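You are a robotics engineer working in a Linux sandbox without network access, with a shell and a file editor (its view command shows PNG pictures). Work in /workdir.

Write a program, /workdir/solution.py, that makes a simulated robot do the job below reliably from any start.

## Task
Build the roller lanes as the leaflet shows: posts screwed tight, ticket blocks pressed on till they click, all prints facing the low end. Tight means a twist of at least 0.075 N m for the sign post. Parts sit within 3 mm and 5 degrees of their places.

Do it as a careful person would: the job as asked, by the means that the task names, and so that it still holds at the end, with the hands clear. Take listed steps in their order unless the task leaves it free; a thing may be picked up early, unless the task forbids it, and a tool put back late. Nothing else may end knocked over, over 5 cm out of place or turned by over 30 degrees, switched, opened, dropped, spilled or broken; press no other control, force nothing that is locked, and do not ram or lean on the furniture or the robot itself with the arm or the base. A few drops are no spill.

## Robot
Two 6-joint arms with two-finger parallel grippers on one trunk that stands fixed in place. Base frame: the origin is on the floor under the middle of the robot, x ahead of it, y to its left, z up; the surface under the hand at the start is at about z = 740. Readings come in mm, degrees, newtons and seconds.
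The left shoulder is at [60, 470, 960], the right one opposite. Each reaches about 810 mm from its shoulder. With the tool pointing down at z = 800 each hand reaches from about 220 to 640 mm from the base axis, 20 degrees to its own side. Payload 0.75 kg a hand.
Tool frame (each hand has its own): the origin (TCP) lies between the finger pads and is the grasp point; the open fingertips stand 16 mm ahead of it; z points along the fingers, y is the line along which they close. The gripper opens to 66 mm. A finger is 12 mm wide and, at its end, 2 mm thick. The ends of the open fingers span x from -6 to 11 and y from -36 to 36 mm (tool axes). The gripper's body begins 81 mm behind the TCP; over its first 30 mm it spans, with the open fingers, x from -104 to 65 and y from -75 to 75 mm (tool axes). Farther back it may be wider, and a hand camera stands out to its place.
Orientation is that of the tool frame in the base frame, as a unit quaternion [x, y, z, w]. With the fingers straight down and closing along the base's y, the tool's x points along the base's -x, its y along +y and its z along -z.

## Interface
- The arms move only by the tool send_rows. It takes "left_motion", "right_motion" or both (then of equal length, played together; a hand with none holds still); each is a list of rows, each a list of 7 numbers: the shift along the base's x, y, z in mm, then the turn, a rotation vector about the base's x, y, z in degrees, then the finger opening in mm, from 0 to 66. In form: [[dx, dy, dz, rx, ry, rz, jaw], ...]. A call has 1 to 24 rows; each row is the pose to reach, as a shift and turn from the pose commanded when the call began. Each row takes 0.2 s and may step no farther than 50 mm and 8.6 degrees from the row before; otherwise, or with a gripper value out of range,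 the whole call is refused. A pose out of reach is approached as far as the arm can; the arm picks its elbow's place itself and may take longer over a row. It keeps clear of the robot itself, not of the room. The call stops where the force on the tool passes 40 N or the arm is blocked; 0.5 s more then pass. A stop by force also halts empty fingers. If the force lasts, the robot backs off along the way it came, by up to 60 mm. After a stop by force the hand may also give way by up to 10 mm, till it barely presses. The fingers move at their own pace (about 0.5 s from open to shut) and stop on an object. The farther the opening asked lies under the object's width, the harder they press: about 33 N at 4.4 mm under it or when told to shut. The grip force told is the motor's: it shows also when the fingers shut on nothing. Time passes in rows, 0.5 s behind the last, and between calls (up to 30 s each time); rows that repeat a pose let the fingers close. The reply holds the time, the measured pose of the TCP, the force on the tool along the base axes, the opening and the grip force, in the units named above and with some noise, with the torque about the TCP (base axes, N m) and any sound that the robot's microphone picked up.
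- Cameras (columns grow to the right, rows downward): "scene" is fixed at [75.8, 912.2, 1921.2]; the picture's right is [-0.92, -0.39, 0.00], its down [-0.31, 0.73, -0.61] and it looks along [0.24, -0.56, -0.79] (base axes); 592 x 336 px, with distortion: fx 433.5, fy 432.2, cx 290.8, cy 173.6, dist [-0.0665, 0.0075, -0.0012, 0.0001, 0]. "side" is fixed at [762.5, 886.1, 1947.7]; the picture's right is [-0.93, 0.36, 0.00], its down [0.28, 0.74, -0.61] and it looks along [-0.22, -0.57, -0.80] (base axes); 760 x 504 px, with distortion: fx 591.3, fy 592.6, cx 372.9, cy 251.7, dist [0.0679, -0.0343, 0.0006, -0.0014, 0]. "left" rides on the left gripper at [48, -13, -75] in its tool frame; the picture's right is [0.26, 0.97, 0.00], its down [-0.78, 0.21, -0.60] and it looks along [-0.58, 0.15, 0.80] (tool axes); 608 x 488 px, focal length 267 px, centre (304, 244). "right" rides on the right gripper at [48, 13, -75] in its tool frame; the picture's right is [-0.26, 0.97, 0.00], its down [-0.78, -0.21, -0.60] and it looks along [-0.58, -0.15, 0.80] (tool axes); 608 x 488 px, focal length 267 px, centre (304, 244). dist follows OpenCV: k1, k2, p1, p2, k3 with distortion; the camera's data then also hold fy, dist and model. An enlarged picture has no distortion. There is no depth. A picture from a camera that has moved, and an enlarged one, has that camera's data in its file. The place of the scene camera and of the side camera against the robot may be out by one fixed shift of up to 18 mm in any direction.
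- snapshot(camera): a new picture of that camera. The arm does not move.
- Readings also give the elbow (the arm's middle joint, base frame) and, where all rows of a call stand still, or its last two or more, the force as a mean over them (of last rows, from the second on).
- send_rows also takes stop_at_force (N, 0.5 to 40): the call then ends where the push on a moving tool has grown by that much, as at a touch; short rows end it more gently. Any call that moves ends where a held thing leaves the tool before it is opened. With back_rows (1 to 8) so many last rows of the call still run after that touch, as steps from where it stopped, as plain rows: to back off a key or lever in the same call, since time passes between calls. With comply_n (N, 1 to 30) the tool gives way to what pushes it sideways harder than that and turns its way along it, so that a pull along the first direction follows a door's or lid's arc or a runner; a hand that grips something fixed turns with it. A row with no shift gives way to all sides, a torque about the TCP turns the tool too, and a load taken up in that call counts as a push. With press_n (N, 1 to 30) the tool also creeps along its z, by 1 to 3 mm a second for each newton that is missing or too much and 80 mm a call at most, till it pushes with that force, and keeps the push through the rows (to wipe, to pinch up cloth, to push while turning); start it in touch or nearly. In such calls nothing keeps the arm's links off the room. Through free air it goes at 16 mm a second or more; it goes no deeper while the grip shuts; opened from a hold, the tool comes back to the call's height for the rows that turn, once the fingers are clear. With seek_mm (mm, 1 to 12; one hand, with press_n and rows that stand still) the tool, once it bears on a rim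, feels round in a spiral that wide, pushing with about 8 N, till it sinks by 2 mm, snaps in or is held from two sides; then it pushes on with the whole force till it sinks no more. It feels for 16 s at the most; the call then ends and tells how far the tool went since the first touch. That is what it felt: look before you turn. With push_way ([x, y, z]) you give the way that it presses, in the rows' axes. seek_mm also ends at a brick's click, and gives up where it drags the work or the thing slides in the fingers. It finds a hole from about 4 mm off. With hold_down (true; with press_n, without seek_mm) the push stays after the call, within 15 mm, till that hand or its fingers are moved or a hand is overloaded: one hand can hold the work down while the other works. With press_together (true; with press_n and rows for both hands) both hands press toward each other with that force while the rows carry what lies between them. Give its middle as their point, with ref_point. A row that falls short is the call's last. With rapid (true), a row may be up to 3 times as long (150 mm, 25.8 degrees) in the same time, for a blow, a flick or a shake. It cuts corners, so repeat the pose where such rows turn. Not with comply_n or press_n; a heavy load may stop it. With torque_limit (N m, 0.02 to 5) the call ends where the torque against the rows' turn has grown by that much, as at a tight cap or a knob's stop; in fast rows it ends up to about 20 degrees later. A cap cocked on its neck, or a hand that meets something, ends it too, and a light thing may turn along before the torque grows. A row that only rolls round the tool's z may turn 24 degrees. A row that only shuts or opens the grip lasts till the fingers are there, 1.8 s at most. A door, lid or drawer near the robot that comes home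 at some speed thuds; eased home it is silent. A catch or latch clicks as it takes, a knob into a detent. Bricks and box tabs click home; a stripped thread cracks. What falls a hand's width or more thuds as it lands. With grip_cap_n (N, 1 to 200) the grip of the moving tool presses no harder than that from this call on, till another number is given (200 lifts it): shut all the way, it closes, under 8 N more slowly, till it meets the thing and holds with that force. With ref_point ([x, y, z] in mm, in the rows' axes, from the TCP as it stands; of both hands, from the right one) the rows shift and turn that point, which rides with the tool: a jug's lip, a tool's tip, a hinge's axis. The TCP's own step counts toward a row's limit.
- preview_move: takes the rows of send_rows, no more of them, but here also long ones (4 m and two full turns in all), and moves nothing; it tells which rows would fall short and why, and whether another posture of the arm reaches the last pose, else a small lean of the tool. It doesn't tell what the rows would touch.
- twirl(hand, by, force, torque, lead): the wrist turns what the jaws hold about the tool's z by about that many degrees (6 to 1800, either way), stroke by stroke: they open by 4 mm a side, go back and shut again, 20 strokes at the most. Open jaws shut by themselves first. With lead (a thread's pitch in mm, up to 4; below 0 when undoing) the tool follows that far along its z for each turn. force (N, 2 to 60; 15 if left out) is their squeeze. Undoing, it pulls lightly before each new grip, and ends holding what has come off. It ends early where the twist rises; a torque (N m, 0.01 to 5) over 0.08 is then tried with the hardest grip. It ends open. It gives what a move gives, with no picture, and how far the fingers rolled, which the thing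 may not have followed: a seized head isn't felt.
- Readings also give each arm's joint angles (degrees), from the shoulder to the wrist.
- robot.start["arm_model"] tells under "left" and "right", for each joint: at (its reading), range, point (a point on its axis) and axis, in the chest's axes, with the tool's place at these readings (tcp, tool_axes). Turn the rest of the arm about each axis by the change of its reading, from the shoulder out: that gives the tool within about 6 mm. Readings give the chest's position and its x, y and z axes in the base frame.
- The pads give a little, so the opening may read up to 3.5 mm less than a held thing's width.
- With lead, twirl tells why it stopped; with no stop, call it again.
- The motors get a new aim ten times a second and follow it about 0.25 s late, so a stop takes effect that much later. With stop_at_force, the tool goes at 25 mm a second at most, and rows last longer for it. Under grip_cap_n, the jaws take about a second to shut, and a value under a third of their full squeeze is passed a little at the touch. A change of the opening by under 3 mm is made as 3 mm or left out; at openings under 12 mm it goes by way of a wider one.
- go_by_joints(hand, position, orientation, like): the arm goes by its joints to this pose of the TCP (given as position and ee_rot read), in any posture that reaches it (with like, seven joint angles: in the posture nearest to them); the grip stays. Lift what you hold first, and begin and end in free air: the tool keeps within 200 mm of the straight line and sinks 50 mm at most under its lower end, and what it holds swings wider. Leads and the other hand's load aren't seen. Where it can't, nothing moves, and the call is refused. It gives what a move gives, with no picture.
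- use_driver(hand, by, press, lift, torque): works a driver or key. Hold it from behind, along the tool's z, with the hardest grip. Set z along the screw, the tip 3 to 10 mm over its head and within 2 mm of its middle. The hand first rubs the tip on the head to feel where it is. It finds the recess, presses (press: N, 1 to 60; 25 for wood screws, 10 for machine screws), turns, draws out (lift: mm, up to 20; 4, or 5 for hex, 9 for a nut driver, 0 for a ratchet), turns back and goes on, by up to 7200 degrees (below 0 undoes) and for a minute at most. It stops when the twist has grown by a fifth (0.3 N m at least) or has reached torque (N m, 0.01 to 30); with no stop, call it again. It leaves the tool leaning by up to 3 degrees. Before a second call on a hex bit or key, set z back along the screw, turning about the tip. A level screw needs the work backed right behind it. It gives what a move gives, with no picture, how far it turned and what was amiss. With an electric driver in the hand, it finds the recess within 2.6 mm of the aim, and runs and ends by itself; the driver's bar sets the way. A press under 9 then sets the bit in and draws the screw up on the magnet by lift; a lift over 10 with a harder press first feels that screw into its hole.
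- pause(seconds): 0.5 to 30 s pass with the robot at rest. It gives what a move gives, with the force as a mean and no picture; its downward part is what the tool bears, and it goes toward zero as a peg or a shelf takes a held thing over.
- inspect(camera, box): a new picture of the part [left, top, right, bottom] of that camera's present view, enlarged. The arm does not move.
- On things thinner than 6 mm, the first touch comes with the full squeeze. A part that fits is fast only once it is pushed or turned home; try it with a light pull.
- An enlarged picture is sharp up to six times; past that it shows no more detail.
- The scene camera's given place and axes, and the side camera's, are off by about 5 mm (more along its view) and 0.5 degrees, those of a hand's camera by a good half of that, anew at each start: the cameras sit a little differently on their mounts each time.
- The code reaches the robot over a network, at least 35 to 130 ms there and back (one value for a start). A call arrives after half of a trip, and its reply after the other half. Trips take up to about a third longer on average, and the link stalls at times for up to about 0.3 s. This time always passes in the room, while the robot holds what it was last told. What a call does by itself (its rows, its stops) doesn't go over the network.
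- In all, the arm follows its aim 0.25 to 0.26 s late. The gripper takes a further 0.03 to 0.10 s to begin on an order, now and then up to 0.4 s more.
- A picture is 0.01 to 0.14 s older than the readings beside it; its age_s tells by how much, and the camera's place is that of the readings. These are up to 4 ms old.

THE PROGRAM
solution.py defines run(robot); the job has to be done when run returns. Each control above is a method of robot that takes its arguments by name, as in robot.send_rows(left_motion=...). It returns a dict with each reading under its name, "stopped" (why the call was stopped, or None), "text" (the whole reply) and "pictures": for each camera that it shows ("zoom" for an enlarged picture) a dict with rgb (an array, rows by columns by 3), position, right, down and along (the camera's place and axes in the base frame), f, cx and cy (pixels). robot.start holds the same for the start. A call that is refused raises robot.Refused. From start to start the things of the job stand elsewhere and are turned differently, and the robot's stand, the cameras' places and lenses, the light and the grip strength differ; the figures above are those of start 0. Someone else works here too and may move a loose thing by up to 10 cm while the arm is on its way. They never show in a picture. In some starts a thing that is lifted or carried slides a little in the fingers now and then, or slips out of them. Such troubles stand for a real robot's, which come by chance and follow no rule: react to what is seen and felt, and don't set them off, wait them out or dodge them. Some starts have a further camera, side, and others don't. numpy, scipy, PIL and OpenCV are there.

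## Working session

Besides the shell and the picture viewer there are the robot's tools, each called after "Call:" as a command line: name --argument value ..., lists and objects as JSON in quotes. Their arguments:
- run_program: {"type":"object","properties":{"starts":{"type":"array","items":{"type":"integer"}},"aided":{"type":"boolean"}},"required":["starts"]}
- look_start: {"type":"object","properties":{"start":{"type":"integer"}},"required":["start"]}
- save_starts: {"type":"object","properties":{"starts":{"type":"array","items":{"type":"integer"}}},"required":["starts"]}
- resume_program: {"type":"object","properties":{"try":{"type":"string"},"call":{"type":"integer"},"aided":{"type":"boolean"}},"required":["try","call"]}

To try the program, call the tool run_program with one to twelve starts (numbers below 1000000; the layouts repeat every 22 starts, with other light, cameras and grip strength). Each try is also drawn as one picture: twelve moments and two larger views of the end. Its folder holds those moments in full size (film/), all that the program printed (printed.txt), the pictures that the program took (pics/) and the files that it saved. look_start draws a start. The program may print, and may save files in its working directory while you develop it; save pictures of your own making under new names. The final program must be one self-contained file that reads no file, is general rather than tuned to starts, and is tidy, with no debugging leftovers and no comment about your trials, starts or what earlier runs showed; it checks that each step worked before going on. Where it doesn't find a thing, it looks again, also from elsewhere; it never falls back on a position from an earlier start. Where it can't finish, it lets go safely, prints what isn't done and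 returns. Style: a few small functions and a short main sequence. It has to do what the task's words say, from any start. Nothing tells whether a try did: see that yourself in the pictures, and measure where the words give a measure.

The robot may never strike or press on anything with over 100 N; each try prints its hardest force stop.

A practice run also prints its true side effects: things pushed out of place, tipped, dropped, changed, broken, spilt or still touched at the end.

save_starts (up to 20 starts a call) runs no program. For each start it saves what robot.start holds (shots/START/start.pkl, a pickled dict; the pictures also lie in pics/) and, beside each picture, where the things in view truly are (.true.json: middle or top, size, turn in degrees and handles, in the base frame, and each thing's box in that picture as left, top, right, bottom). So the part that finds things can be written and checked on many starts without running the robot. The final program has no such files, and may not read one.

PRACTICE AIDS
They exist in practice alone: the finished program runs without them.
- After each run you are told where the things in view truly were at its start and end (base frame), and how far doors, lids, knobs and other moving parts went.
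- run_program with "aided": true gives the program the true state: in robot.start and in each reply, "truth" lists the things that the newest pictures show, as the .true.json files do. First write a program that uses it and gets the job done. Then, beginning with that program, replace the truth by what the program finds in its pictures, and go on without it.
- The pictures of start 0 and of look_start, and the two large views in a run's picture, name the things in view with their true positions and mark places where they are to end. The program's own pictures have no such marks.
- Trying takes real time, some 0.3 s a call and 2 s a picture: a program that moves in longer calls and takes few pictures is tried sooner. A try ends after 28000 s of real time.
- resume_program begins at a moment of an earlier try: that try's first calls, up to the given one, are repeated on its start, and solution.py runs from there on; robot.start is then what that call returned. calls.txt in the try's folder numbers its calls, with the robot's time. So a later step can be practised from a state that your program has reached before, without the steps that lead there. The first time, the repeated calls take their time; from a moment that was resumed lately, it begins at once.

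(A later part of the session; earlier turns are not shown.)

View /workdir/runs/059_start204/film.png

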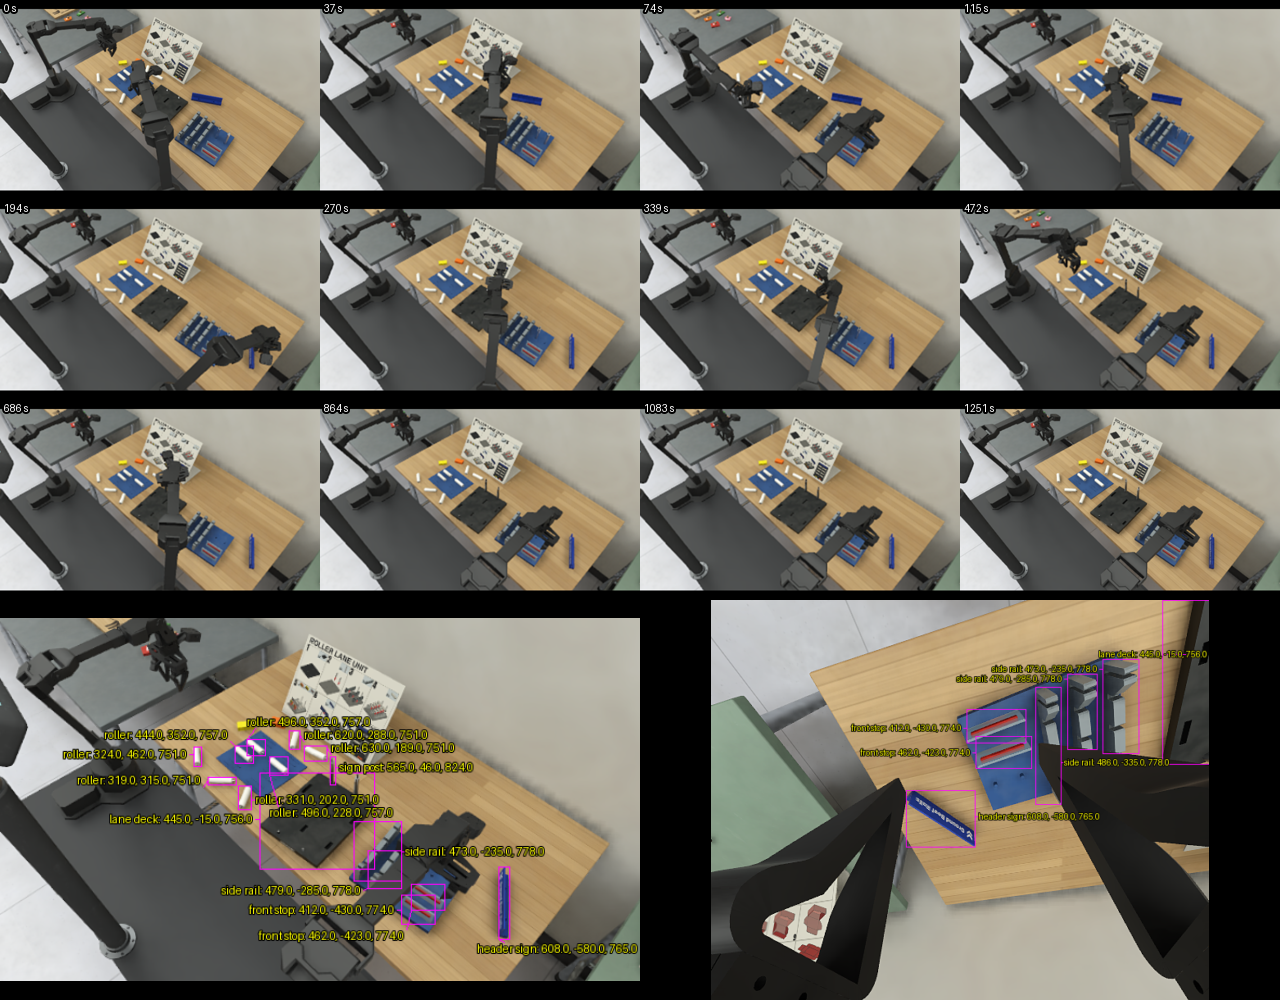

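View /workdir/runs/059_start203/film.png

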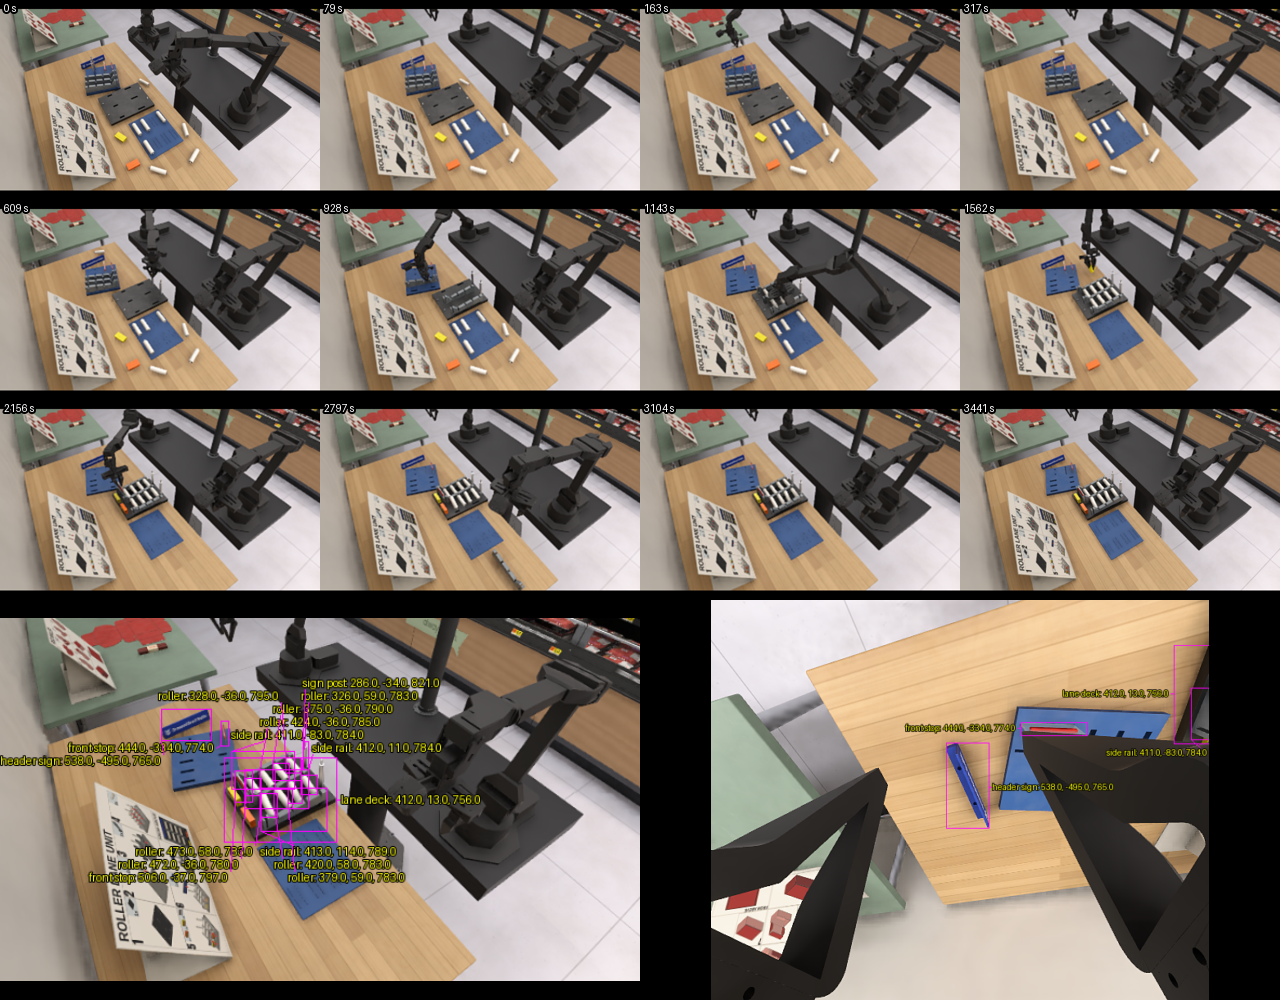

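```bash
cd /workdir; cat src/k_skills.py; cat src/l_fasten.py; cat runs/059_start203/printed.txt; ls runs/059_start203/film; sed -n 60,200p runs/059_start204/calls.txt | tr '\n' ';'
```

```text
# ---------------------------------------------------------------- handling

BETWEEN = (152, 70, 456, 314)
ASIDES = (0, 0), (0, 0), (1.4, 0), (-1.4, 0), (2.6, 0), (-2.6, 0), (0.7, 2), (-0.7, -2)


def withdraw(arm):
    arm.line(backed(arm.tool, 20), pace=6)
    arm.line(raised(arm, arm.tool, 50))


def close_on(arm, tool, opening, width, name, askance=0, settle=False):
    """Moves in along the fingers and shuts them on something of a known width; they may settle lower half way."""
    arm.grip(opening)
    arm.line(backed(tool, 16), pace=15)
    arm.approach(backed(tool, 12), within=0.8, tries=4, way=tool[:3, 2])
    arm.advance(backed(tool, 12), tool, 5)
    say("  at grip", arm.miss(tool))
    if length(arm.miss(tool)) > 7:
        raise Trouble("something is in the way to the %s" % name)
    with suppress(Trouble):
        if settle:
            arm.grip(width + 3)
            arm.press(-2 * UP)
            say("  settled", arm.miss(tool), arm.width)
        arm.grip(0)
    state(arm, "  shut")
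    if not max(width - 4, 1.2) < arm.width < width + (2.5 + askance / 3) * (name != "roller"):
        raise Trouble("the fingers missed the %s" % name)


def pick(bench, thing, grip):
    """Looks at a part, takes it and lifts it. A grip from aslant goes down till a finger touches the table."""
    arm, kind, relief, holder = grip.arm, thing.kind, bench.relief(), thing.fixture
    over = backed(askew(kind, thing.place, grip.k, grip.nudge), 55)
    up = next(up for up in range(0, 200, 15) if relief.admits(raised(arm, over, up), 66, 8))
    bench.park(bench.other(arm))
    arm.grip(66)
    bench.go(arm, raised(arm, over, up))
    if holder:
        place = sight_fixture(bench, snap(arm), holder) @ thing.local
    else:
        place = thing.local = sight_part([snap(arm)], thing, bench.hiders(thing.middle, thing))
    tool = askew(kind, place, grip.k, grip.nudge)
    if up and not holder:
        arm.grip(grip.opening)
        arm.line(raised(arm, backed(tool, 16), up + 25))
    room = bench.relief(thing).room(carry(tool, fingers(grip.opening).cloud), 0)
    low, rolls = grip.nudge[1] != 0 and room < 6, kind.shape in (ROLLER, POST)
    bench.forget(thing)
    close_on(arm, shifted(tool, -np.clip(room + 1, 0, 3) * low * UP), grip.opening, kind.widths[grip.k], kind.name,
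             length(grip.nudge) * (not rolls), low and rolls and abs(tool[2, 1]) > 0.3)
    bench.recall(thing)
    thing.fixture, thing.grip, thing.stray = arm, kind.grips[grip.k], False
    thing.local = inverse(thing.grip) if grip.nudge.any() else inverse(arm.tool) @ place
    arm.line(raised(arm, arm.tool, 24), pace=4)
    state(arm, "  lifted")
    arm.line(raised(arm, arm.tool, 40))
    if grip.nudge.any():
        sight_held(bench, [snap(arm)], thing)


def hand_over(bench, thing, offer, k, taker):
    giver, kind = thing.fixture, thing.kind
    bench.park(taker)
    bench.go(giver, offer)
    sight_held(bench, [snap(giver)], thing)
    taker.grip(66)
    bench.go(taker, backed(thing.place @ kind.grips[k], 55))
    place = sight_part([snap(taker)], thing, [(hand(round(giver.width)), giver.tool)], (4, 4, 4, 1.5, 1.5, 1.5))
    close_on(taker, place @ kind.grips[k], kind.opening(k), kind.widths[k], kind.name)
    thing.local, thing.fixture, thing.grip = inverse(taker.tool) @ place, taker, kind.grips[k]
    giver.grip(min(giver.width + 16, 66))
    giver.line(backed(giver.tool, 60), pace=10)
    state(taker, "  has it")
    bench.park(giver)


def best_place(arm, thing, places, relief):
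    """Of some places for a held part, the one that suits the hand best, and its cost."""
    tools = places @ inverse(thing.local)
    costs, opening = strain(arm, tools, thing.kind.entry + 15), min(round(arm.width) + 6, 66)
    for margin, least, toll in ((2, 0.5, 0), (0, -1.5, 2)):
        for n, in cheapest(costs, DEAR + 2):
            if relief.admits(tools[n], opening, least, margin):
                return places[n], costs[n] + toll
    return None, np.inf


def lower(arm, tool, point, height, push=0, play=np.inf):
    """Comes in line over a pose and goes down in stages till the hand is held up; gives the height that is left."""
    arm.line(shifted(tool, (height + 9) * UP))
    arm.approach(shifted(tool, height * UP), point)
    say("  over", arm.miss(shifted(tool, height * UP), point), turn_of(tool @ inverse(arm.tool)))
    if length(arm.miss(tool, point)[:2]) > play:
        return height
    stages = np.linspace(height, -3, int(height / 7) + 2)
    for above, below in zip(stages, stages[1:]):
        arm.advance(shifted(tool, above * UP), shifted(tool, below * UP), 3)
        say("    stage %.1f" % below, arm.miss(shifted(tool, below * UP), point), arm.force)
        if -arm.miss(tool, point)[2] > below + (4 if arm.force[2] > 5 else 9):
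            break
    if push:
        arm.press(-push * UP, point)
    state(arm, "  lowered %s" % arm.miss(tool, point))
    return -arm.miss(tool, point)[2]


def press_till_click(arm, tool, point, most):
    """Presses down harder and harder till there is a click, as long as the hand keeps near its pose."""
    with suppress(Trouble):
        for force in range(9, most + 1, 3):
            if not arm.snapped and length(arm.miss(tool, point)) < 4.5:
                arm.press(-force * UP, point)
                state(arm, "  press %d %s" % (force, arm.miss(tool, point)))


def stands_beside(arm, post, place):
    """Whether a held post has come down beside its stud."""
    fit = fit_held([snap(arm, BETWEEN), snap(arm)], post.shape.at(post.local), arm.tool)
    say("  foot %.2f" % fit.share, (fit.place @ post.local - place)[:3, 3])
    return fit.share > DOUBTFUL and length((fit.place @ post.local - place)[:2, 3]) > 7.5


def insert(bench, thing, seat, aside):
    """Carries a held part over its seat on the deck, lowers it and lets go; gives whether it went in."""
    arm, kind, deck, relief = thing.fixture, thing.kind, bench.one("deck"), bench.relief()
    bench.go(arm, raised(arm, deck.place @ seat @ inverse(thing.local), kind.entry + 25))
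    views = [snap(arm, BETWEEN), snap(arm)]
    sight_held(bench, views, thing)
    place = sight_fixture(bench, views[1], deck) @ pose((*aside, 0)) @ seat
    if best_place(arm, thing, place[None], relief)[0] is None:
        return False
    tool, arm.snapped = place @ inverse(thing.local), False
    left = lower(arm, tool, thing.local[:3, 3], kind.entry + 6, kind.push, 3.3)
    if kind.shape is BLOCK:
        press_till_click(arm, tool, thing.local[:3, 3], 18)
    if not (-7 < left < kind.home or arm.snapped) or kind.shape is POST and stands_beside(arm, thing, place):
        show([snap(arm)], [])
        arm.relax()
        arm.line(shifted(tool, (kind.entry + 12) * UP), pace=5)
        return False
    thing.local, thing.fixture = seat, deck
    let_go(arm, relief)
    thing.fast = arm.snapped
    check_seat(bench, arm, thing)
    return True


def check_seat(bench, arm, thing):
    view = snap(arm)
    seat = sight_fixture(bench, view, thing.fixture) @ thing.local
    hiders = [(bench.whole(thing.fixture, thing), seat @ inverse(thing.local))]
    fit = Fit([view], thing.shape, seat, (1, 1, 4, 2, 2, 2), (8, 5, 3, 2, 2), hiders)
    say("  seat", thing.kind.name, "%.2f" % fit.share, fit.count, step_of(inverse(seat) @ fit.place))
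    show([view], [(thing.shape, fit.place)], hiders)
    off = abs(step_of(inverse(seat) @ fit.place))
    if fit.share > 0.7 and off[5] > 4 and not thing.fast:
        take_off(bench, thing, fit.place)
    if (fit.share < 0.45 or (off > (2.5, 2.5, 8.5, 4.5, 4.5, 4.5)).any()) and not thing.fast:
        bench.forget(thing)
        raise Trouble("the %s doesn't sit well" % thing.kind.name)


def take_off(bench, thing, place):
    """Takes a part off the deck that has gone on badly, for a fresh start."""
    thing.local, thing.fixture, thing.stray = place, None, True
    move_aside(bench, thing)
    raise Trouble("the %s went on badly" % thing.kind.name)


def let_go(arm, relief):
    openings = [min(round(arm.width) + play, 66) for play in (14, 11, 8)]
    arm.relax()
    arm.grip(next((opening for opening in openings if relief.admits(arm.tool, opening, -1)), openings[-1]))
    withdraw(arm)


def free_spots(bench, thing, arm, avoid=0):
    """Flat poses on the table, near an arm, that leave a part well away from all else."""
    near_deck = grown(heights(bench.all("deck")), 50) > TABLE
    taken = (heights(bench.lying(thing), bench.ground) > TABLE) | (bench.table == 0) | (avoid > 0) | near_deck
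    room = CELL * cv2.distanceTransform(np.uint8(~taken), cv2.DIST_L2, 5)
    spots = GRID[::10, ::10][room[::10, ::10] > length(thing.shape.cloud - thing.kind.middle).max() + 20]
    costs = abs(length((spots - arm.shoulder)[:, :2]) - 400) + length((spots - thing.middle)[:, :2]) / 4
    places = [flat(*spot[:2], TABLE, yaw) for spot in spots[np.argsort(costs)[:12]] for yaw in range(0, 360, 45)]
    return np.reshape(places, (-1, 4, 4))


def lay_down(bench, thing, place):
    """Lays a held part in a place, unless it has turned too far in the fingers; gives whether it did."""
    arm, relief = thing.fixture, bench.relief()
    bench.go(arm, raised(arm, place @ inverse(thing.local), 35))
    with suppress(Trouble):
        sight_held(bench, [snap(arm)], thing)
    if best_place(arm, thing, shifted(place, 4 * UP)[None], relief)[0] is None:
        return False
    lower(arm, place @ inverse(thing.local), thing.local[:3, 3], 8)
    thing.local, thing.fixture = shifted(place, (thing.place - place)[:3, 3] * [1, 1, 0]), None
    bench.traces[thing.kind.name].append(thing.middle)
    let_go(arm, relief)
    return True


def get_rid_of(bench, thing):
    """Lays a held part on the table in any way that the grip allows, or lets go of it as low as the hand gets."""
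    spots = free_spots(bench, thing, thing.fixture)[:, None, None]
    for rests, height in itertools.product((thing.kind.rests, [np.eye(4)]), (0, 3, 6, 12, 24, 36, 48)):
        places = (spots @ np.array(rests)[:, None] @ thing.kind.same).reshape(-1, 4, 4)
        place, _ = best_place(thing.fixture, thing, pose(height * UP) @ places, bench.relief())
        if place is not None and lay_down(bench, thing, place):
            return
    raise Trouble("no room to lay the %s down" % thing.kind.name)


def shove(bench, thing):
    """Pushes a part that can't be taken toward the open, with the shut finger tips; gives whether there was a way."""
    relief, around = bench.relief(), bench.relief(thing)
    bounds, traces = np.where(bench.open_table(25, 0), around.tops[0], TABLE + 99), bench.traces[thing.kind.name][-1:]
    ways = ((arm, tool, tip, push) for start, push in shoves(thing, bounds, traces)
            for arm, tool, tip in pokes(bench.arms, start, push))
    for arm, tool, tip, push in ways:
        if relief.admits(tool, 0) and all(around.admits(shifted(tool, share * push), 0) for share in (0.3, 0.6, 1)):
            say("shove", arm.side, carry(tool, tip), push)
            bench.park(bench.other(arm))
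            arm.grip(0)
            bench.go(arm, raised(arm, tool, 45))
            bench.forget(thing)
            if lower(arm, shifted(tool, 3 * UP), tip, 18) < 3:
                arm.advance(tool, shifted(tool, push), 4)
                bench.troubles = min(bench.troubles, 1)
                state(arm, "  shoved %s" % arm.miss(shifted(tool, push)))
            arm.relax()
            withdraw(arm)
            return True
    return False


def in_the_way(bench, thing):
    """The loose part that lies most in the way of the nearer hand."""
    front = thing.middle + 60 * unit((bench.nearer(thing).shoulder - thing.middle) * [1, 1, 0])
    gaps = {other: length(carry(other.place, other.shape.cloud) - front).min() for other in bench.loose()}
    return min((other for other in gaps if other is not thing and gaps[other] < 150), key=gaps.get, default=None)


def move_aside(bench, thing, ways=None, avoid=0, others=2):
    """Takes a part and lays it down elsewhere, if need be after some others; gives whether that could be done.

    It comes to lie in one of some ways, or else as it lies now.
    """
    rest = inverse(flat(*thing.middle[:2], carry(thing.place, thing.shape.cloud)[:, 2].min())) @ thing.place
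    spots = np.vstack([free_spots(bench, thing, arm, avoid) for arm in bench.arms])
    places = np.vstack([spots @ way for way in ways or (thing.kind.rests if thing.stray else [rest])])
    sets = [Sets(arm, thing.kind, places, bench.relief(thing)) for arm in bench.arms]
    _, grip = choose(bench, [thing], sets)
    if not grip and others and (other := in_the_way(bench, thing)) and move_aside(bench, other, None, avoid, 0):
        return move_aside(bench, thing, ways, avoid, others - 1)
    for gap in (3.5, 1) if ways or thing.stray else ():
        grip = grip or choose(bench, [thing], sets, gap)[1]
    if grip:
        pick(bench, thing, grip)
        if not any(lay_down(bench, thing, ready(bench, thing, sets)) for _ in range(3)):
            raise Trouble("the %s keeps turning in the fingers" % thing.kind.name)
    return bool(grip)


def choose(bench, things, sets, gap=None):
    """The part that is easiest to bring to a place and its first grip, if there is one with ample room or this gap."""
    ways, best = [sets], (2 * DEAR, things[0], None)
    reliefs = {thing: Nook(bench.lying(thing), bench.ground, thing, gap) if gap else bench.relief(thing)
               for thing in things}
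    for _ in range(2):
        ways.append([Relay(arm, onward) for arm, onward in zip(bench.arms, ways[-1][::-1])])
    for nudged, hops, enough in ((0, 0, 1.2), (0, 1, 3.5), (1, 0, 4), (1, 1, 6), (0, 2, 9), (1, 2, 12)):
        for thing, onward in itertools.product(things, ways[hops]):
            if best[0] > enough:
                cost, grip = plan(Takes(onward.arm, thing, reliefs[thing], nudged), onward, best[0])
                best = (cost, thing, grip) if grip else best
    if best[2]: say("plan", best[1].kind.name, best[1].middle, "%.1f" % best[0], best[2].arm.side, best[2].nudge, step_of(best[1].kind.grips[best[2].k]))
    return best[1:]


def ready(bench, thing, sets):
    """Passes a held part between the hands till one can set it down well; gives the place for that."""
    for passes in range(4):
        arm = thing.fixture
        place, cost = best_place(arm, thing, sets[0].places, sets[0].relief)
        own, other = sets[::arm.sign]
        ways = (meeting(arm, thing.local, arm.width, onward) for onward in (other, Relay(other.arm, own)))
        way = next((way for way in ways if way[0] + 2 < cost), None) if cost > 3.5 and passes < 3 else None
        if not way:
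            break
        say("hand over", cost, way[0], step_of(way[1]), step_of(thing.kind.grips[way[2]]))
        hand_over(bench, thing, *way[1:], other.arm)
    if place is None:
        get_rid_of(bench, thing)
        raise Trouble("the %s can't be set down in this grip" % thing.kind.name)
    say("insert", arm.side, "%.1f" % cost)
    return place
< truncated lines 302-312 >
...ddle) - seat[:3, 3]))[:1]
    sets = [Sets(arm, kind, deck.place @ seat @ kind.same, bench.relief(*strays)) for arm in bench.arms]
    thing = next((thing for thing in things if thing.fixture in bench.arms), None)
    if not thing:
        for unread in (thing for thing in things if not thing.examined):
            examine(bench, unread)
        thing, grip = choose(bench, strays or things, sets)
        if not grip and strays and len(things) > 1 and not bench.by_deck(thing):
            bench.forget(thing)
            return install(bench, kind, seat)
        if not grip:
            moved = move_aside(bench, thing, kind.rests[:1]) or shove(bench, thing)
            raise Trouble("the %s lay badly" % kind.name if moved else "the %s is out of reach" % kind.name)
        pick(bench, thing, grip)
    for aside in ASIDES:
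        if insert(bench, thing, base @ ready(bench, thing, sets), aside):
            return
    raise Trouble("the %s doesn't go in" % kind.name)


# ---------------------------------------------------------------- fastening

def hover(bench, arm, tool, by):
    """Goes over a pose near the deck and gives how the deck is shifted as seen from there."""
    deck = bench.one("deck")
    before = deck.place
    bench.park(bench.other(arm))
    arm.grip(66)
    bench.go(arm, raised(arm, backed(tool, 15), by))
    return sight_fixture(bench, snap(arm), deck) @ inverse(before)


def press_home(bench, block):
    """Presses a ticket block on with the finger tips."""
    relief = bench.relief()
    for arm, tool, tip in pokes(bench.arms, carry(block.place, 32 * Z)):
        if relief.admits(shifted(tool, 3 * UP), 0):
            break
    else:
        raise Trouble("no hand can press on the %s" % block.kind.name)
    tool, arm.snapped = hover(bench, arm, tool, 40) @ tool, False
    arm.grip(0)
    perched = lower(arm, tool, tip, 7) > 4
    press_till_click(arm, tool, tip, 30)
    arm.relax()
    withdraw(arm)
    block.fast = arm.snapped
    if perched and not block.fast:
        take_off(bench, block, shifted(block.place, 4 * UP))
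    if not block.fast:
        bench.forget(block)


def strokes(arm, post, relief):
    """The runs of tool poses in which an arm can turn a post clockwise, with their costs."""
    for tilt in range(-50, 51, 10):
        tools = post.place @ spins(-Z, 8) @ pose((0, 0, 72), (180, 0, 0)) @ pose(by=tilt * Y) @ pose((-2.5, 0, -6))
        rolls, costs = arm.joints(tools)[:, 5], strain(arm, tools)
        smooth = abs(rolls - np.roll(rolls, 1)) < 30
        good = smooth & [cost < 3 and relief.admits(tool, 30) for cost, tool in zip(costs, tools)]
        for first in range(len(tools)):
            run = (first + np.arange(np.cumprod(np.roll(good, -first))[:22].sum())) % len(tools)
            if len(run) > 4:
                yield costs[run].mean() + 20 / len(run), arm, tools[run]


def screw(bench, post):
    """Turns a post down its stud, stroke by stroke, till the twist says that it is tight."""
    relief = bench.relief(post)
    options = [stroke for arm in bench.arms for stroke in strokes(arm, post, relief)]
    if not options:
        raise Trouble("no hand can turn the post")
    _, arm, stroke = min(options, key=lambda option: option[0])
    say("stroke", arm.side, len(stroke), angle(stroke[0, :3, 2], -UP))
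    count, twists, lead = len(stroke), [], np.zeros(6)
    stroke = hover(bench, arm, stroke[count // 2], 55) @ stroke
    path, strokes_per_turn = arm.joints(stroke), 45 / (count - 1)
    arm.grip(34)
    arm.line(stroke[count // 2], pace=10)
    arm.follow(path[count // 2:])
    back, forth = np.reshape(arm.aims([*path[::-1], *path] * 2)[2 * count:], (2, count, 6))
    push = [arm.effort(q, -2 * UP, (0, 0, 0)) for q in path]
    for _ in range(round(9 * strokes_per_turn)):
        arm.send(back + lead)
        lead += 0.6 * (path[0] - arm.offsets - arm.read)
        start = arm.miss(stroke[0]) #dev
        if length(arm.miss(stroke[0]) * [1, 1, 0.4]) > 2:
            say("  empty", start)
            arm.send(forth + lead)
            continue
        arm.grip(0)
        arm.send(forth + lead + push)
        if not 11 < arm.width < 17 or length(arm.miss(stroke[-1])) > 9:
            raise Trouble("the fingers are not true on the post")
        twists.append(arm.reply[arm.side + "_torque"][2])
        state(arm, "  stroke %d %s %s" % (8 * len(twists) * (count - 1), start, arm.miss(stroke[-1])))
        arm.grip(34)
        turns = len(twists) / strokes_per_turn
        if turns > 7 or turns > 3.6 and np.median(twists[-3:]) > np.median(twists[:round(2 * strokes_per_turn)]) + 0.07:
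            post.fast = True
            break
    withdraw(arm)
    check_seat(bench, arm, post)


FASTENINGS = {"post": screw, "yellow block": press_home, "orange block": press_home}


# ---------------------------------------------------------------- moving the deck

DECK_GYRATION = 110


def working_poses(bench):
    """For each open seat the tool poses, in the deck's frame, that can fill it when its turn comes, and their costs."""
    deck = bench.one("deck")
    built = [deck]
    for kind, seat, there in bench.seats(deck):
        if not there:
            relief = Relief(built, TABLE)
            ks = [k for k, tool in enumerate(deck.place @ seat @ kind.grips)
                  if tool[2, 2] < -0.4 and relief.admits(tool, kind.opening(k, 7)) and kind.fits(k)]
            yield seat @ kind.grips[ks], kind.costs[ks], kind.entry + 15
        built.append(Thing(kind, seat, deck))


def sweep(start, end):
    return filled(cells(np.vstack([carry(where, DECK.solids[0]) for where in (start, end)])))


def best_spot(bench):
    """The pose near its own in which the deck's hardest seat is easiest to fill and far parts have room."""
    deck = bench.one("deck")
    here, poses = deck.place, list(working_poses(bench))
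    standing = heights(bench.all("mat") + bench.all("holder"), bench.ground) > TABLE
    blocked = grown(np.uint8(standing | (bench.table == 0)), 5) * (1 - sweep(here, here))
    far = [thing for thing in bench.loose() if length((thing.middle - bench.nearer(thing).shoulder)[:2]) > 660]

    def hardest(where):
        gaps = [DECK.distance(carry(inverse(where) @ thing.place, thing.shape.cloud)).min() for thing in far]
        seats = [min((strain(arm, shifted(where, 6 * X) @ tools, lift) + costs).min() for arm in bench.arms)
                 for tools, costs, lift in poses]
        return max([*seats, 6 - min(gaps, default=60) / 10])

    best, askance = (hardest(here) - 2, here), (yaw_of(here) + 45) % 90 - 45
    for step in sorted(itertools.product(range(-130, -20, 6), range(-96, 97, 12), (0, -askance)), key=length):
        there, toll = shifted(here @ flat(0, 0, 0, step[2]), (*step[:2], 0)), length(step) / 80
        if toll + 1 < best[0] and not (blocked * sweep(here, there)).any():
            best = min(best, (hardest(there) + toll, there), key=lambda spot: spot[0])
    say("spot", hardest(here), best[0], step_of(here), step_of(best[1]))
    return best[1]


def take_hold(bench, peg, part, by):
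    """Pinches a peg of the deck or the part on it, best with the jaws closing along the pull; gives the arm, if any."""
    deck = bench.one("deck")
    relief = Relief([thing for thing in bench.lying() if thing is not (part or deck)], bench.ground)
    if part:
        ks = [k for k in np.flatnonzero(part.kind.costs == 0) if part.kind.fits(k)]
        tools, width = part.place @ part.kind.grips[ks], part.kind.widths[0]
    else:
        foot, width = carry(deck.place, peg), 8
        tools = np.array([tiptoe(foot + turn(toward * UP) @ (-2, 0, 2), toward + flip, lean, toward)[0]
                          for toward in range(0, 360, 15) for flip in (0, 180) for lean in (15, 25, 35, 45)])
    costs = [strain(arm, tools, 40) + strain(arm, pose(by) @ tools) + 2 * abs(tools[:, 1, 1]) for arm in bench.arms]
    for side, n in cheapest(np.array(costs), 2 * DEAR):
        if all(relief.admits(tool, width + 16) for tool in (tools[n], backed(tools[n], 50))):
            arm = bench.arms[side]
            close_on(arm, hover(bench, arm, backed(tools[n], 35), 20) @ tools[n], width + 16, width, "deck")
            return arm


def dragged(deck, peg, by):
    """Where the deck comes to lie when a peg is drawn along the table: it trails like a cart."""
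    for _ in range(4):
        lever = deck[:3, :3] @ peg
        swing = np.degrees(np.cross(lever, by / 4) / (DECK_GYRATION ** 2 + lever @ lever))
        deck = shifted(about(carry(deck, peg), swing) @ deck, by / 4)
    return deck


def astray(deck, goal):
    return length(carry(deck - goal, DECK.solids[0])).mean()


def pull_deck(bench, goal):
    """Draws the deck a hand's width toward a pose, by the near peg that suits this best."""
    deck, pull = bench.one("deck"), np.zeros(3)
    stage = between(deck.place, goal, 1 / np.ceil(astray(deck.place, goal) / 45))
    pegs = [(seat[:3, 3], part) for kind, seat, part in bench.seats(deck)
            if kind.name in FASTENINGS and (not part or part.fast)]
    pegs = sorted(pegs, key=lambda peg: carry(deck.place, peg[0])[0])[:2]
    (peg, part), by = min(itertools.product(pegs, lattice((48, 48, 0), (25, 25, 1))),
                          key=lambda way: astray(dragged(deck.place, way[0][0], way[1]), stage))
    if length(by) < 8 or not (arm := take_hold(bench, peg, part, by)):
        return
    start = arm.tool
    for share in (0.25, 0.5, 0.75, 1, 1, 1, 1, 1):
        tool = shifted(start, share * by)
        if length(arm.miss(tool)[:2]) > 3:
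            arm.line(tool, 5, pull)
            pull += 0.4 * arm.miss(tool) * [1, 1, 0]
            state(arm, "  pull %s %s" % (arm.miss(tool), pull))
    arm.relax()
    deck.local = dragged(deck.place, peg, -arm.miss(start) * [1, 1, 0])
    arm.grip(arm.width + 17)
    arm.line(backed(arm.tool, 50), pace=10)
    arm.grip(66)
    arm.line(raised(arm, arm.tool, 70))
    sight_fixture(bench, snap(arm), deck)
    say("  pulled", peg, by, step_of(deck.place), astray(deck.place, goal))


def hemmed_in(bench, thing):
    """Whether a loose part would be hard to take once the unit stands."""
    deck = bench.one("deck")
    unit_parts = [Thing(kind, seat, deck) for kind, seat, _ in bench.seats(deck) if kind.name != "header"]
    relief = Relief(unit_parts + [other for other in bench.things if not other.kind.entry], bench.ground)
    takes = [Takes(arm, thing, relief, True) for arm in bench.arms]
    return not any(take.grip(n, k) for take in takes for n, k in cheapest(take.costs, 2.5))


def place_deck(bench):
    deck, goal = bench.one("deck"), best_spot(bench)
    way = grown(sweep(deck.place, goal) * (1 - grown(sweep(deck.place, deck.place), 4)), 24)
    for thing in bench.loose():
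        if (way * (heights([thing]) > TABLE)).any():
            move_aside(bench, thing, avoid=way)
    for _ in range(5):
        if astray(deck.place, goal) > 14:
            pull_deck(bench, goal)


def make_room(bench, needed):
    """Clears the deck of stray parts that aren't needed next, and brings it and the loose parts within easy reach."""
    strays = [thing for thing in bench.loose() if thing.stray and bench.by_deck(thing)]
    if all([thing.kind is not needed and move_aside(bench, thing) for thing in strays]):
        place_deck(bench)
    for thing in sorted(bench.loose(), key=lambda thing: thing.middle[0]):
        if not (thing.stray and thing.kind is needed) and hemmed_in(bench, thing):
            move_aside(bench, thing)
Trouble: the yellow block lay badly
Trouble: the yellow block can't be set down in this grip
Trouble: the rail doesn't sit well
Trouble: the rail doesn't go in
Trouble: the rail doesn't sit well
Trouble: the rail doesn't sit well
Trouble: the rail doesn't sit well
Not done: set rail, set stop, set header
00_0s.png
01_79s.png
02_163s.png
03_317s.png
04_609s.png
05_928s.png
06_1143s.png
07_1562s.png
08_2156s.png
09_2797s.png
10_3104s.png
11_3441s.png
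60 97.9 s snapshot;61 100.3 s send_rows;62 100.4 s snapshot;63 104.7 s send_rows;64 104.8 s snapshot;65 108.6 s send_rows;66 108.7 s snapshot;67 111.5 s send_rows;68 111.6 s snapshot;69 115.0 s send_rows;70 115.2 s snapshot;71 119.0 s send_rows;72 119.1 s snapshot;73 122.4 s send_rows;74 122.5 s snapshot;75 153.7 s send_rows;76 154.0 s snapshot;77 155.1 s send_rows;78 157.1 s send_rows;79 158.9 s send_rows;80 160.8 s send_rows;81 162.4 s send_rows;82 163.6 s send_rows;83 165.8 s send_rows;84 167.2 s send_rows;85 167.3 s snapshot;86 173.7 s send_rows;87 178.7 s send_rows;88 180.2 s send_rows;89 180.3 s snapshot;90 181.9 s send_rows;91 183.7 s send_rows;92 185.5 s send_rows;93 186.9 s send_rows;94 188.3 s send_rows;95 189.3 s send_rows;96 190.3 s send_rows;97 192.2 s send_rows;98 193.6 s send_rows;99 194.9 s send_rows;100 197.5 s send_rows;101 197.6 s snapshot;102 199.0 s send_rows;103 200.6 s send_rows;104 202.4 s send_rows;105 204.0 s send_rows;106 205.2 s send_rows;107 207.4 s send_rows;108 208.8 s send_rows;109 213.9 s send_rows;110 214.9 s send_rows;111 215.0 s inspect;112 215.1 s snapshot;113 218.0 s send_rows;114 218.1 s snapshot;115 220.9 s send_rows;116 222.3 s send_rows;117 224.2 s send_rows;118 226.1 s send_rows;119 227.9 s send_rows;120 229.7 s send_rows;121 231.5 s send_rows;122 233.3 s send_rows;123 235.1 s send_rows;124 237.0 s send_rows;125 238.6 s send_rows;126 240.2 s send_rows;127 241.8 s send_rows;128 243.3 s send_rows;129 243.3 s inspect;130 243.4 s snapshot;131 244.7 s send_rows;132 245.7 s send_rows;133 247.5 s send_rows;134 248.9 s send_rows;135 249.0 s snapshot;136 252.3 s send_rows;137 252.4 s snapshot;138 255.6 s send_rows;139 256.8 s send_rows;140 261.9 s send_rows;141 263.1 s send_rows;142 263.2 s snapshot;143 266.5 s send_rows;144 266.6 s snapshot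;145 269.8 s send_rows;146 270.9 s send_rows;147 273.3 s send_rows;148 275.2 s send_rows;149 278.3 s send_rows;150 279.5 s send_rows;151 282.7 s send_rows;152 283.7 s send_rows;153 286.7 s send_rows;154 287.9 s send_rows;155 291.1 s send_rows;156 292.1 s send_rows;157 295.3 s send_rows;158 296.7 s send_rows;159 299.9 s send_rows;160 300.9 s send_rows;161 303.9 s send_rows;162 305.1 s send_rows;163 308.3 s send_rows;164 309.3 s send_rows;165 312.4 s send_rows;166 313.6 s send_rows;167 316.8 s send_rows;168 318.2 s send_rows;169 321.2 s send_rows;170 322.4 s send_rows;171 325.6 s send_rows;172 326.6 s send_rows;173 329.6 s send_rows;174 330.9 s send_rows;175 334.1 s send_rows;176 335.1 s send_rows;177 338.1 s send_rows;178 339.3 s send_rows;179 342.5 s send_rows;180 343.5 s send_rows;181 346.7 s send_rows;182 347.9 s send_rows;183 351.1 s send_rows;184 352.2 s send_rows;185 355.2 s send_rows;186 356.4 s send_rows;187 359.6 s send_rows;188 360.8 s send_rows;189 363.8 s send_rows;190 365.0 s send_rows;191 368.2 s send_rows;192 369.2 s send_rows;193 372.4 s send_rows;194 373.6 s send_rows;195 376.8 s send_rows;196 377.8 s send_rows;197 380.8 s send_rows;198 382.1 s send_rows;199 385.4 s send_rows;200 386.4 s send_rows;
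```

```bash
cd /workdir; sed -n 200,330p runs/059_start204/calls.txt | sed 's/ s send_rows/m/; s/ s snapshot/ SNAP/' | tr '\n' ';'; echo; ls runs/059_start204/pics | grep png | tr '\n' ' '; cat tools/fin3.py; sed -n 298,315p src/k_skills.py; grep -n "def make_out" -A32 src/h_find.py; grep -n "def sits" -A8 src/*.py; grep -n "LIKELY\|SURE" src/*.py
```

```text
200 386.4m;201 389.4m;202 390.6m;203 393.8m;204 394.8m;205 397.8m;206 398.9m;207 402.2m;208 403.3m;209 405.1m;210 406.5m;211 406.6 SNAP;212 409.0m;213 409.1 SNAP;214 411.6m;215 412.9m;216 417.9m;217 420.5m;218 420.6 SNAP;219 421.9m;220 423.6m;221 425.4m;222 427.0m;223 428.2m;224 430.4m;225 432.0m;226 437.2m;227 439.8m;228 439.9 s inspect;229 440.0 SNAP;230 443.7m;231 444.7m;232 445.7m;233 446.8m;234 448.6m;235 450.0m;236 455.1m;237 456.1m;238 457.3m;239 459.3m;240 459.4 SNAP;241 462.6m;242 462.7 SNAP;243 464.5m;244 464.6 SNAP;245 467.6m;246 467.9 SNAP;247 469.6m;248 469.7 SNAP;249 472.3m;250 472.4 SNAP;251 475.5m;252 477.3m;253 477.4 SNAP;254 480.8m;255 480.9 SNAP;256 482.5m;257 482.6 SNAP;258 485.7m;259 485.8 SNAP;260 487.4m;261 487.5 SNAP;262 490.1m;263 490.2 SNAP;264 508.4m;265 513.5m;266 514.3m;267 514.5 SNAP;268 518.5m;269 518.6 SNAP;270 523.1m;271 523.2 SNAP;272 525.4m;273 525.5 SNAP;274 529.6m;275 529.7 SNAP;276 534.8m;277 536.6m;278 541.8m;279 542.6m;280 542.8 SNAP;281 546.2m;282 546.3 SNAP;283 548.1m;284 548.2 SNAP;285 550.6m;286 550.7 SNAP;287 552.8m;288 552.9 SNAP;289 583.9m;290 584.9m;291 586.9m;292 589.2m;293 594.3m;294 595.1m;295 596.9m;296 597.0 SNAP;297 600.4m;298 600.5 SNAP;299 602.3m;300 602.4 SNAP;301 605.5m;302 605.6 SNAP;303 607.2m;304 607.3 SNAP;305 609.9m;306 610.0 SNAP;307 613.0m;308 614.9m;309 615.0 SNAP;310 618.4m;311 618.5 SNAP;312 620.1m;313 620.2 SNAP;314 623.3m;315 623.4 SNAP;316 625.0m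;317 625.1 SNAP;318 627.8m;319 627.9 SNAP;320 646.9m;321 651.9m;322 652.7m;323 652.8 SNAP;324 656.9m;325 657.0 SNAP;326 661.5m;327 661.6 SNAP;328 663.9m;329 664.0 SNAP;330 668.0m;
000_left.png 000_right.png 000_scene.png 000_side.png 001_left.png 003_right.png 007_left.png 010_left.png 012_left.png 014_left.png 017_left.png 019_left.png 023_right.png 026_right.png 028_right.png 030_right.png 033_right.png 035_right.png 041_left.png 044_left.png 046_left.png 049_left.png 051_left.png 053_left.png 056_left.png 058_left.png 061_left.png 063_left.png 070_right.png 073_right.png 075_right.png 078_right.png 080_right.png 083_right.png 085_right.png 088_right.png 090_right.png 093_right.png 096_right.png 106_right.png 111_right.png 125_right.png 137_zoom.png 138_right.png 140_right.png 157_zoom.png 158_right.png 163_right.png 165_right.png 171_right.png 173_right.png 248_right.png 250_right.png 255_right.png 266_zoom.png 267_right.png 279_left.png 281_left.png 283_left.png 285_left.png 287_left.png 290_left.png 293_right.png 295_right.png 297_right.png 299_right.png 301_right.png 303_right.png 308_left.png 310_left.png 312_left.png 314_left.png 316_left.png 322_right.png 324_right.png 326_right.png 328_right.png 330_right.png 339_left.png 341_left.png 343_left.png 345_left.png 347_left.png 349_left.png 353_right.png 355_right.png 357_right.png 359_right.png 361_right.png 363_right.png 368_left.png 370_left.png 372_left.png 374_left.png 376_left.png 381_right.png 383_right.png 385_right.png 388_right.png 390_right.png 396_left.png 398_left.png 400_left.png 402_left.png 404_left.png 409_right.png 412_right.png 414_right.png 416_right.png 418_right.png 426_left.png 428_left.png 430_left.png 432_left.png 434_left.png 436_left.png 439_right.png 441_right.png 443_right.png 445_right.png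 447_right.png 449_right.png 454_left.png 456_left.png 458_left.png 460_left.png 462_left.png 467_right.png 469_right.png 471_right.png 473_right.png 475_right.png 481_left.png 483_left.png 485_left.png 487_left.png 489_left.png 494_right.png 496_right.png 498_right.png 500_right.png 502_right.png 510_left.png 512_left.png 514_left.png 516_left.png 518_left.png 520_left.png 523_right.png 525_right.png 527_right.png 529_right.png 531_right.png 533_right.png 538_left.png 540_left.png 542_left.png 544_left.png 546_left.png 551_right.png 553_right.png 555_right.png 557_right.png 559_right.png 565_left.png 567_left.png 569_left.png 571_left.png 573_left.png 578_right.png 580_right.png 582_right.png 584_right.png 586_right.png """offsets of blocks and posts from their seats in the last ten hand pictures; args as fin2"""
from lr import *
run=int(sys.argv[1])
for a in sys.argv[2:]:
    s,x,y,yaw=map(int,a.split(':')); d='/workdir/runs/%03d_start%d/pics/'%(run,s); B=Bench(FakeRobot(0))
    deck=Thing(KINDS['deck'],flat(x,y,DECK_TOP,yaw)); B.things=[deck]; B.things+=[Thing(k,seat,deck) for k,seat,_ in B.seats(deck)]
    parts=[t for t in B.things if t.kind.name in FASTENINGS]; R={t:[] for t in parts}
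    for f in sorted(glob.glob(d+'*.json'),key=lambda f:int(f.split('/')[-1].split('_')[0]))[-10:]:
        c=json.load(open(f)); A=B.arms['right' in f.split('/')[-1]]
        v=View(A,dict(c,rgb=cv2.imread(f[:-4]+'png')[...,::-1],f=c.get('f',267),cx=c.get('cx',304),cy=c.get('cy',244)))
        cam=pose(c['position'],Rotation.from_matrix(np.column_stack([c[k] for k in('right','down','along')])).as_matrix())
        v.__class__=type('V',(View,),dict(camera=cam)); v.clear=cv2.erode(np.uint8(np.pad(np.ones((486,606)),1)),np.ones((7,7)))>0
        fit=best_fit([v],B.whole(deck,*parts),deck.place,[flat_lattice(40,27,6,5)],(20,20,20,5,5,5),reaches=(16,10,6,4,3,2,2))
        if fit.share<.55: continue
        for t in parts:
            seat=fit.place@t.local; g=Fit([v],t.shape,seat,(3,3,1,1,1,6),(5,3,2,2),[(B.whole(deck,t),fit.place)])
            if g.share>.65 and g.count>15: R[t].append(step_of(inverse(seat)@g.place)[[0,1,2,5]])
    print(s,*['%s %d %s'%(t.kind.name[:6],len(R[t]),np.median(R[t],0).round(1) if R[t] else '') for t in parts if 'block' in t.kind.name],flush=True)
        get_rid_of(bench, thing)
        raise Trouble("the %s can't be set down in this grip" % thing.kind.name)
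    say("insert", arm.side, "%.1f" % cost)
    return place


def install(bench, kind, seat):
    """Brings a part of a kind into a seat on the deck, by way of the other hand if need be."""
    deck = bench.one("deck")
    base = inverse(deck.place)
    things = [thing for thing in bench.all(kind.name) if thing.fixture is not deck]
    if not things:
        raise Trouble("no %s is to be found" % kind.name)
    strays = [thing for thing in things if thing.stray]
    strays = sorted(strays, key=lambda stray: length(carry(base, stray.middle) - seat[:3, 3]))[:1]
    sets = [Sets(arm, kind, deck.place @ seat @ kind.same, bench.relief(*strays)) for arm in bench.arms]
    thing = next((thing for thing in things if thing.fixture in bench.arms), None)
    if not thing:
192:def make_out(views, kind, guesses, hiders):
193-    """How well the views show a part in the best of some rough poses, and the pose that they give it."""
194-    def worth(view):
195-        return len(view.samples(kind.shape, guesses[0], hiders)[0])
196-
197-    def best(starts):
198-        fits = [Fit(near, centred, start, (4, 4, 4, 6, 6, 6), (10, 6, 4, 3), hiders) for start in starts]
199-        return [fit.place for fit in sorted(fits, key=lambda fit: -fit.count * fit.share)]
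200-
201-    near, centred = sorted(views, key=worth)[-5:], kind.from_afar.at(pose(-kind.pivot))
202-    places = best(guesses @ pose(kind.pivot))
203-    if len(places) > 1:
204-        places = best([*places[1:5], *twins(kind, places[0], [0])])
205-    for count in (6, 1):
206-        places = best([place @ pose(by=14 * way) for place in places[:count] for way in (0 * X, X, -X, Y, -Y, Z, -Z)])
207-    place = places[0]
208-    base = flat(*place[:3, 3], yaw_of(place))
209-    share, place = consensus(near, kind, kind.from_afar, base, inverse(base) @ place @ pose(-kind.pivot), hiders)
210-    inside = carry(place, (kind.painted.cloud + kind.pivot) / 2)
211-    tint = np.median([view.pick(view.colours[kind.colours[0]], view.pixels(carry(inverse(view.camera), inside))).mean()
212-                      for view in near])
213-    buried = sum((shape.distance(carry(inverse(at), inside)) < 0).mean() for shape, at in hiders)
214-    say("    tint", "%.2f %.2f %.2f" % (share, tint, buried))
215-    return share - max(0.3 - tint, 0) - 3 * max(buried - 0.03, 0), place
src/g_world.py:59:    def sits(self, place, seat):
src/g_world.py-60-        """Whether a part in this pose is true in a seat, if not yet quite down."""
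src/g_world.py-61-        points = carry(inverse(seat) @ place, self.shape.cloud)
src/g_world.py-62-        rise = np.clip((points - self.shape.cloud)[:, 2].mean(), 0, self.home)
src/g_world.py-63-        return self.shape.distance(points - rise * Z).max() < 4
src/g_world.py-64-
src/g_world.py-65-    def opening(self, k, play=12):
src/g_world.py-66-        return min(self.widths[k] + play, 66)
src/g_world.py-67-
src/h_find.py:5:SURE, LIKELY, DOUBTFUL = 0.9, 0.66, 0.6
src/h_find.py:122:        if not found or sum(score > SURE for score, _ in places) == count:
src/h_find.py:128:    return [(score, place) for score, place in sorted(places, key=lambda p: -p[0]) if score > LIKELY]
src/j_bench.py:211:            unsure = grey or (new or bench.troubles > 1) and (score < SURE or bench.by_deck(thing))
src/j_bench.py:247:    if score > LIKELY - 0.04 * max(bench.troubles - 1, 0):
```

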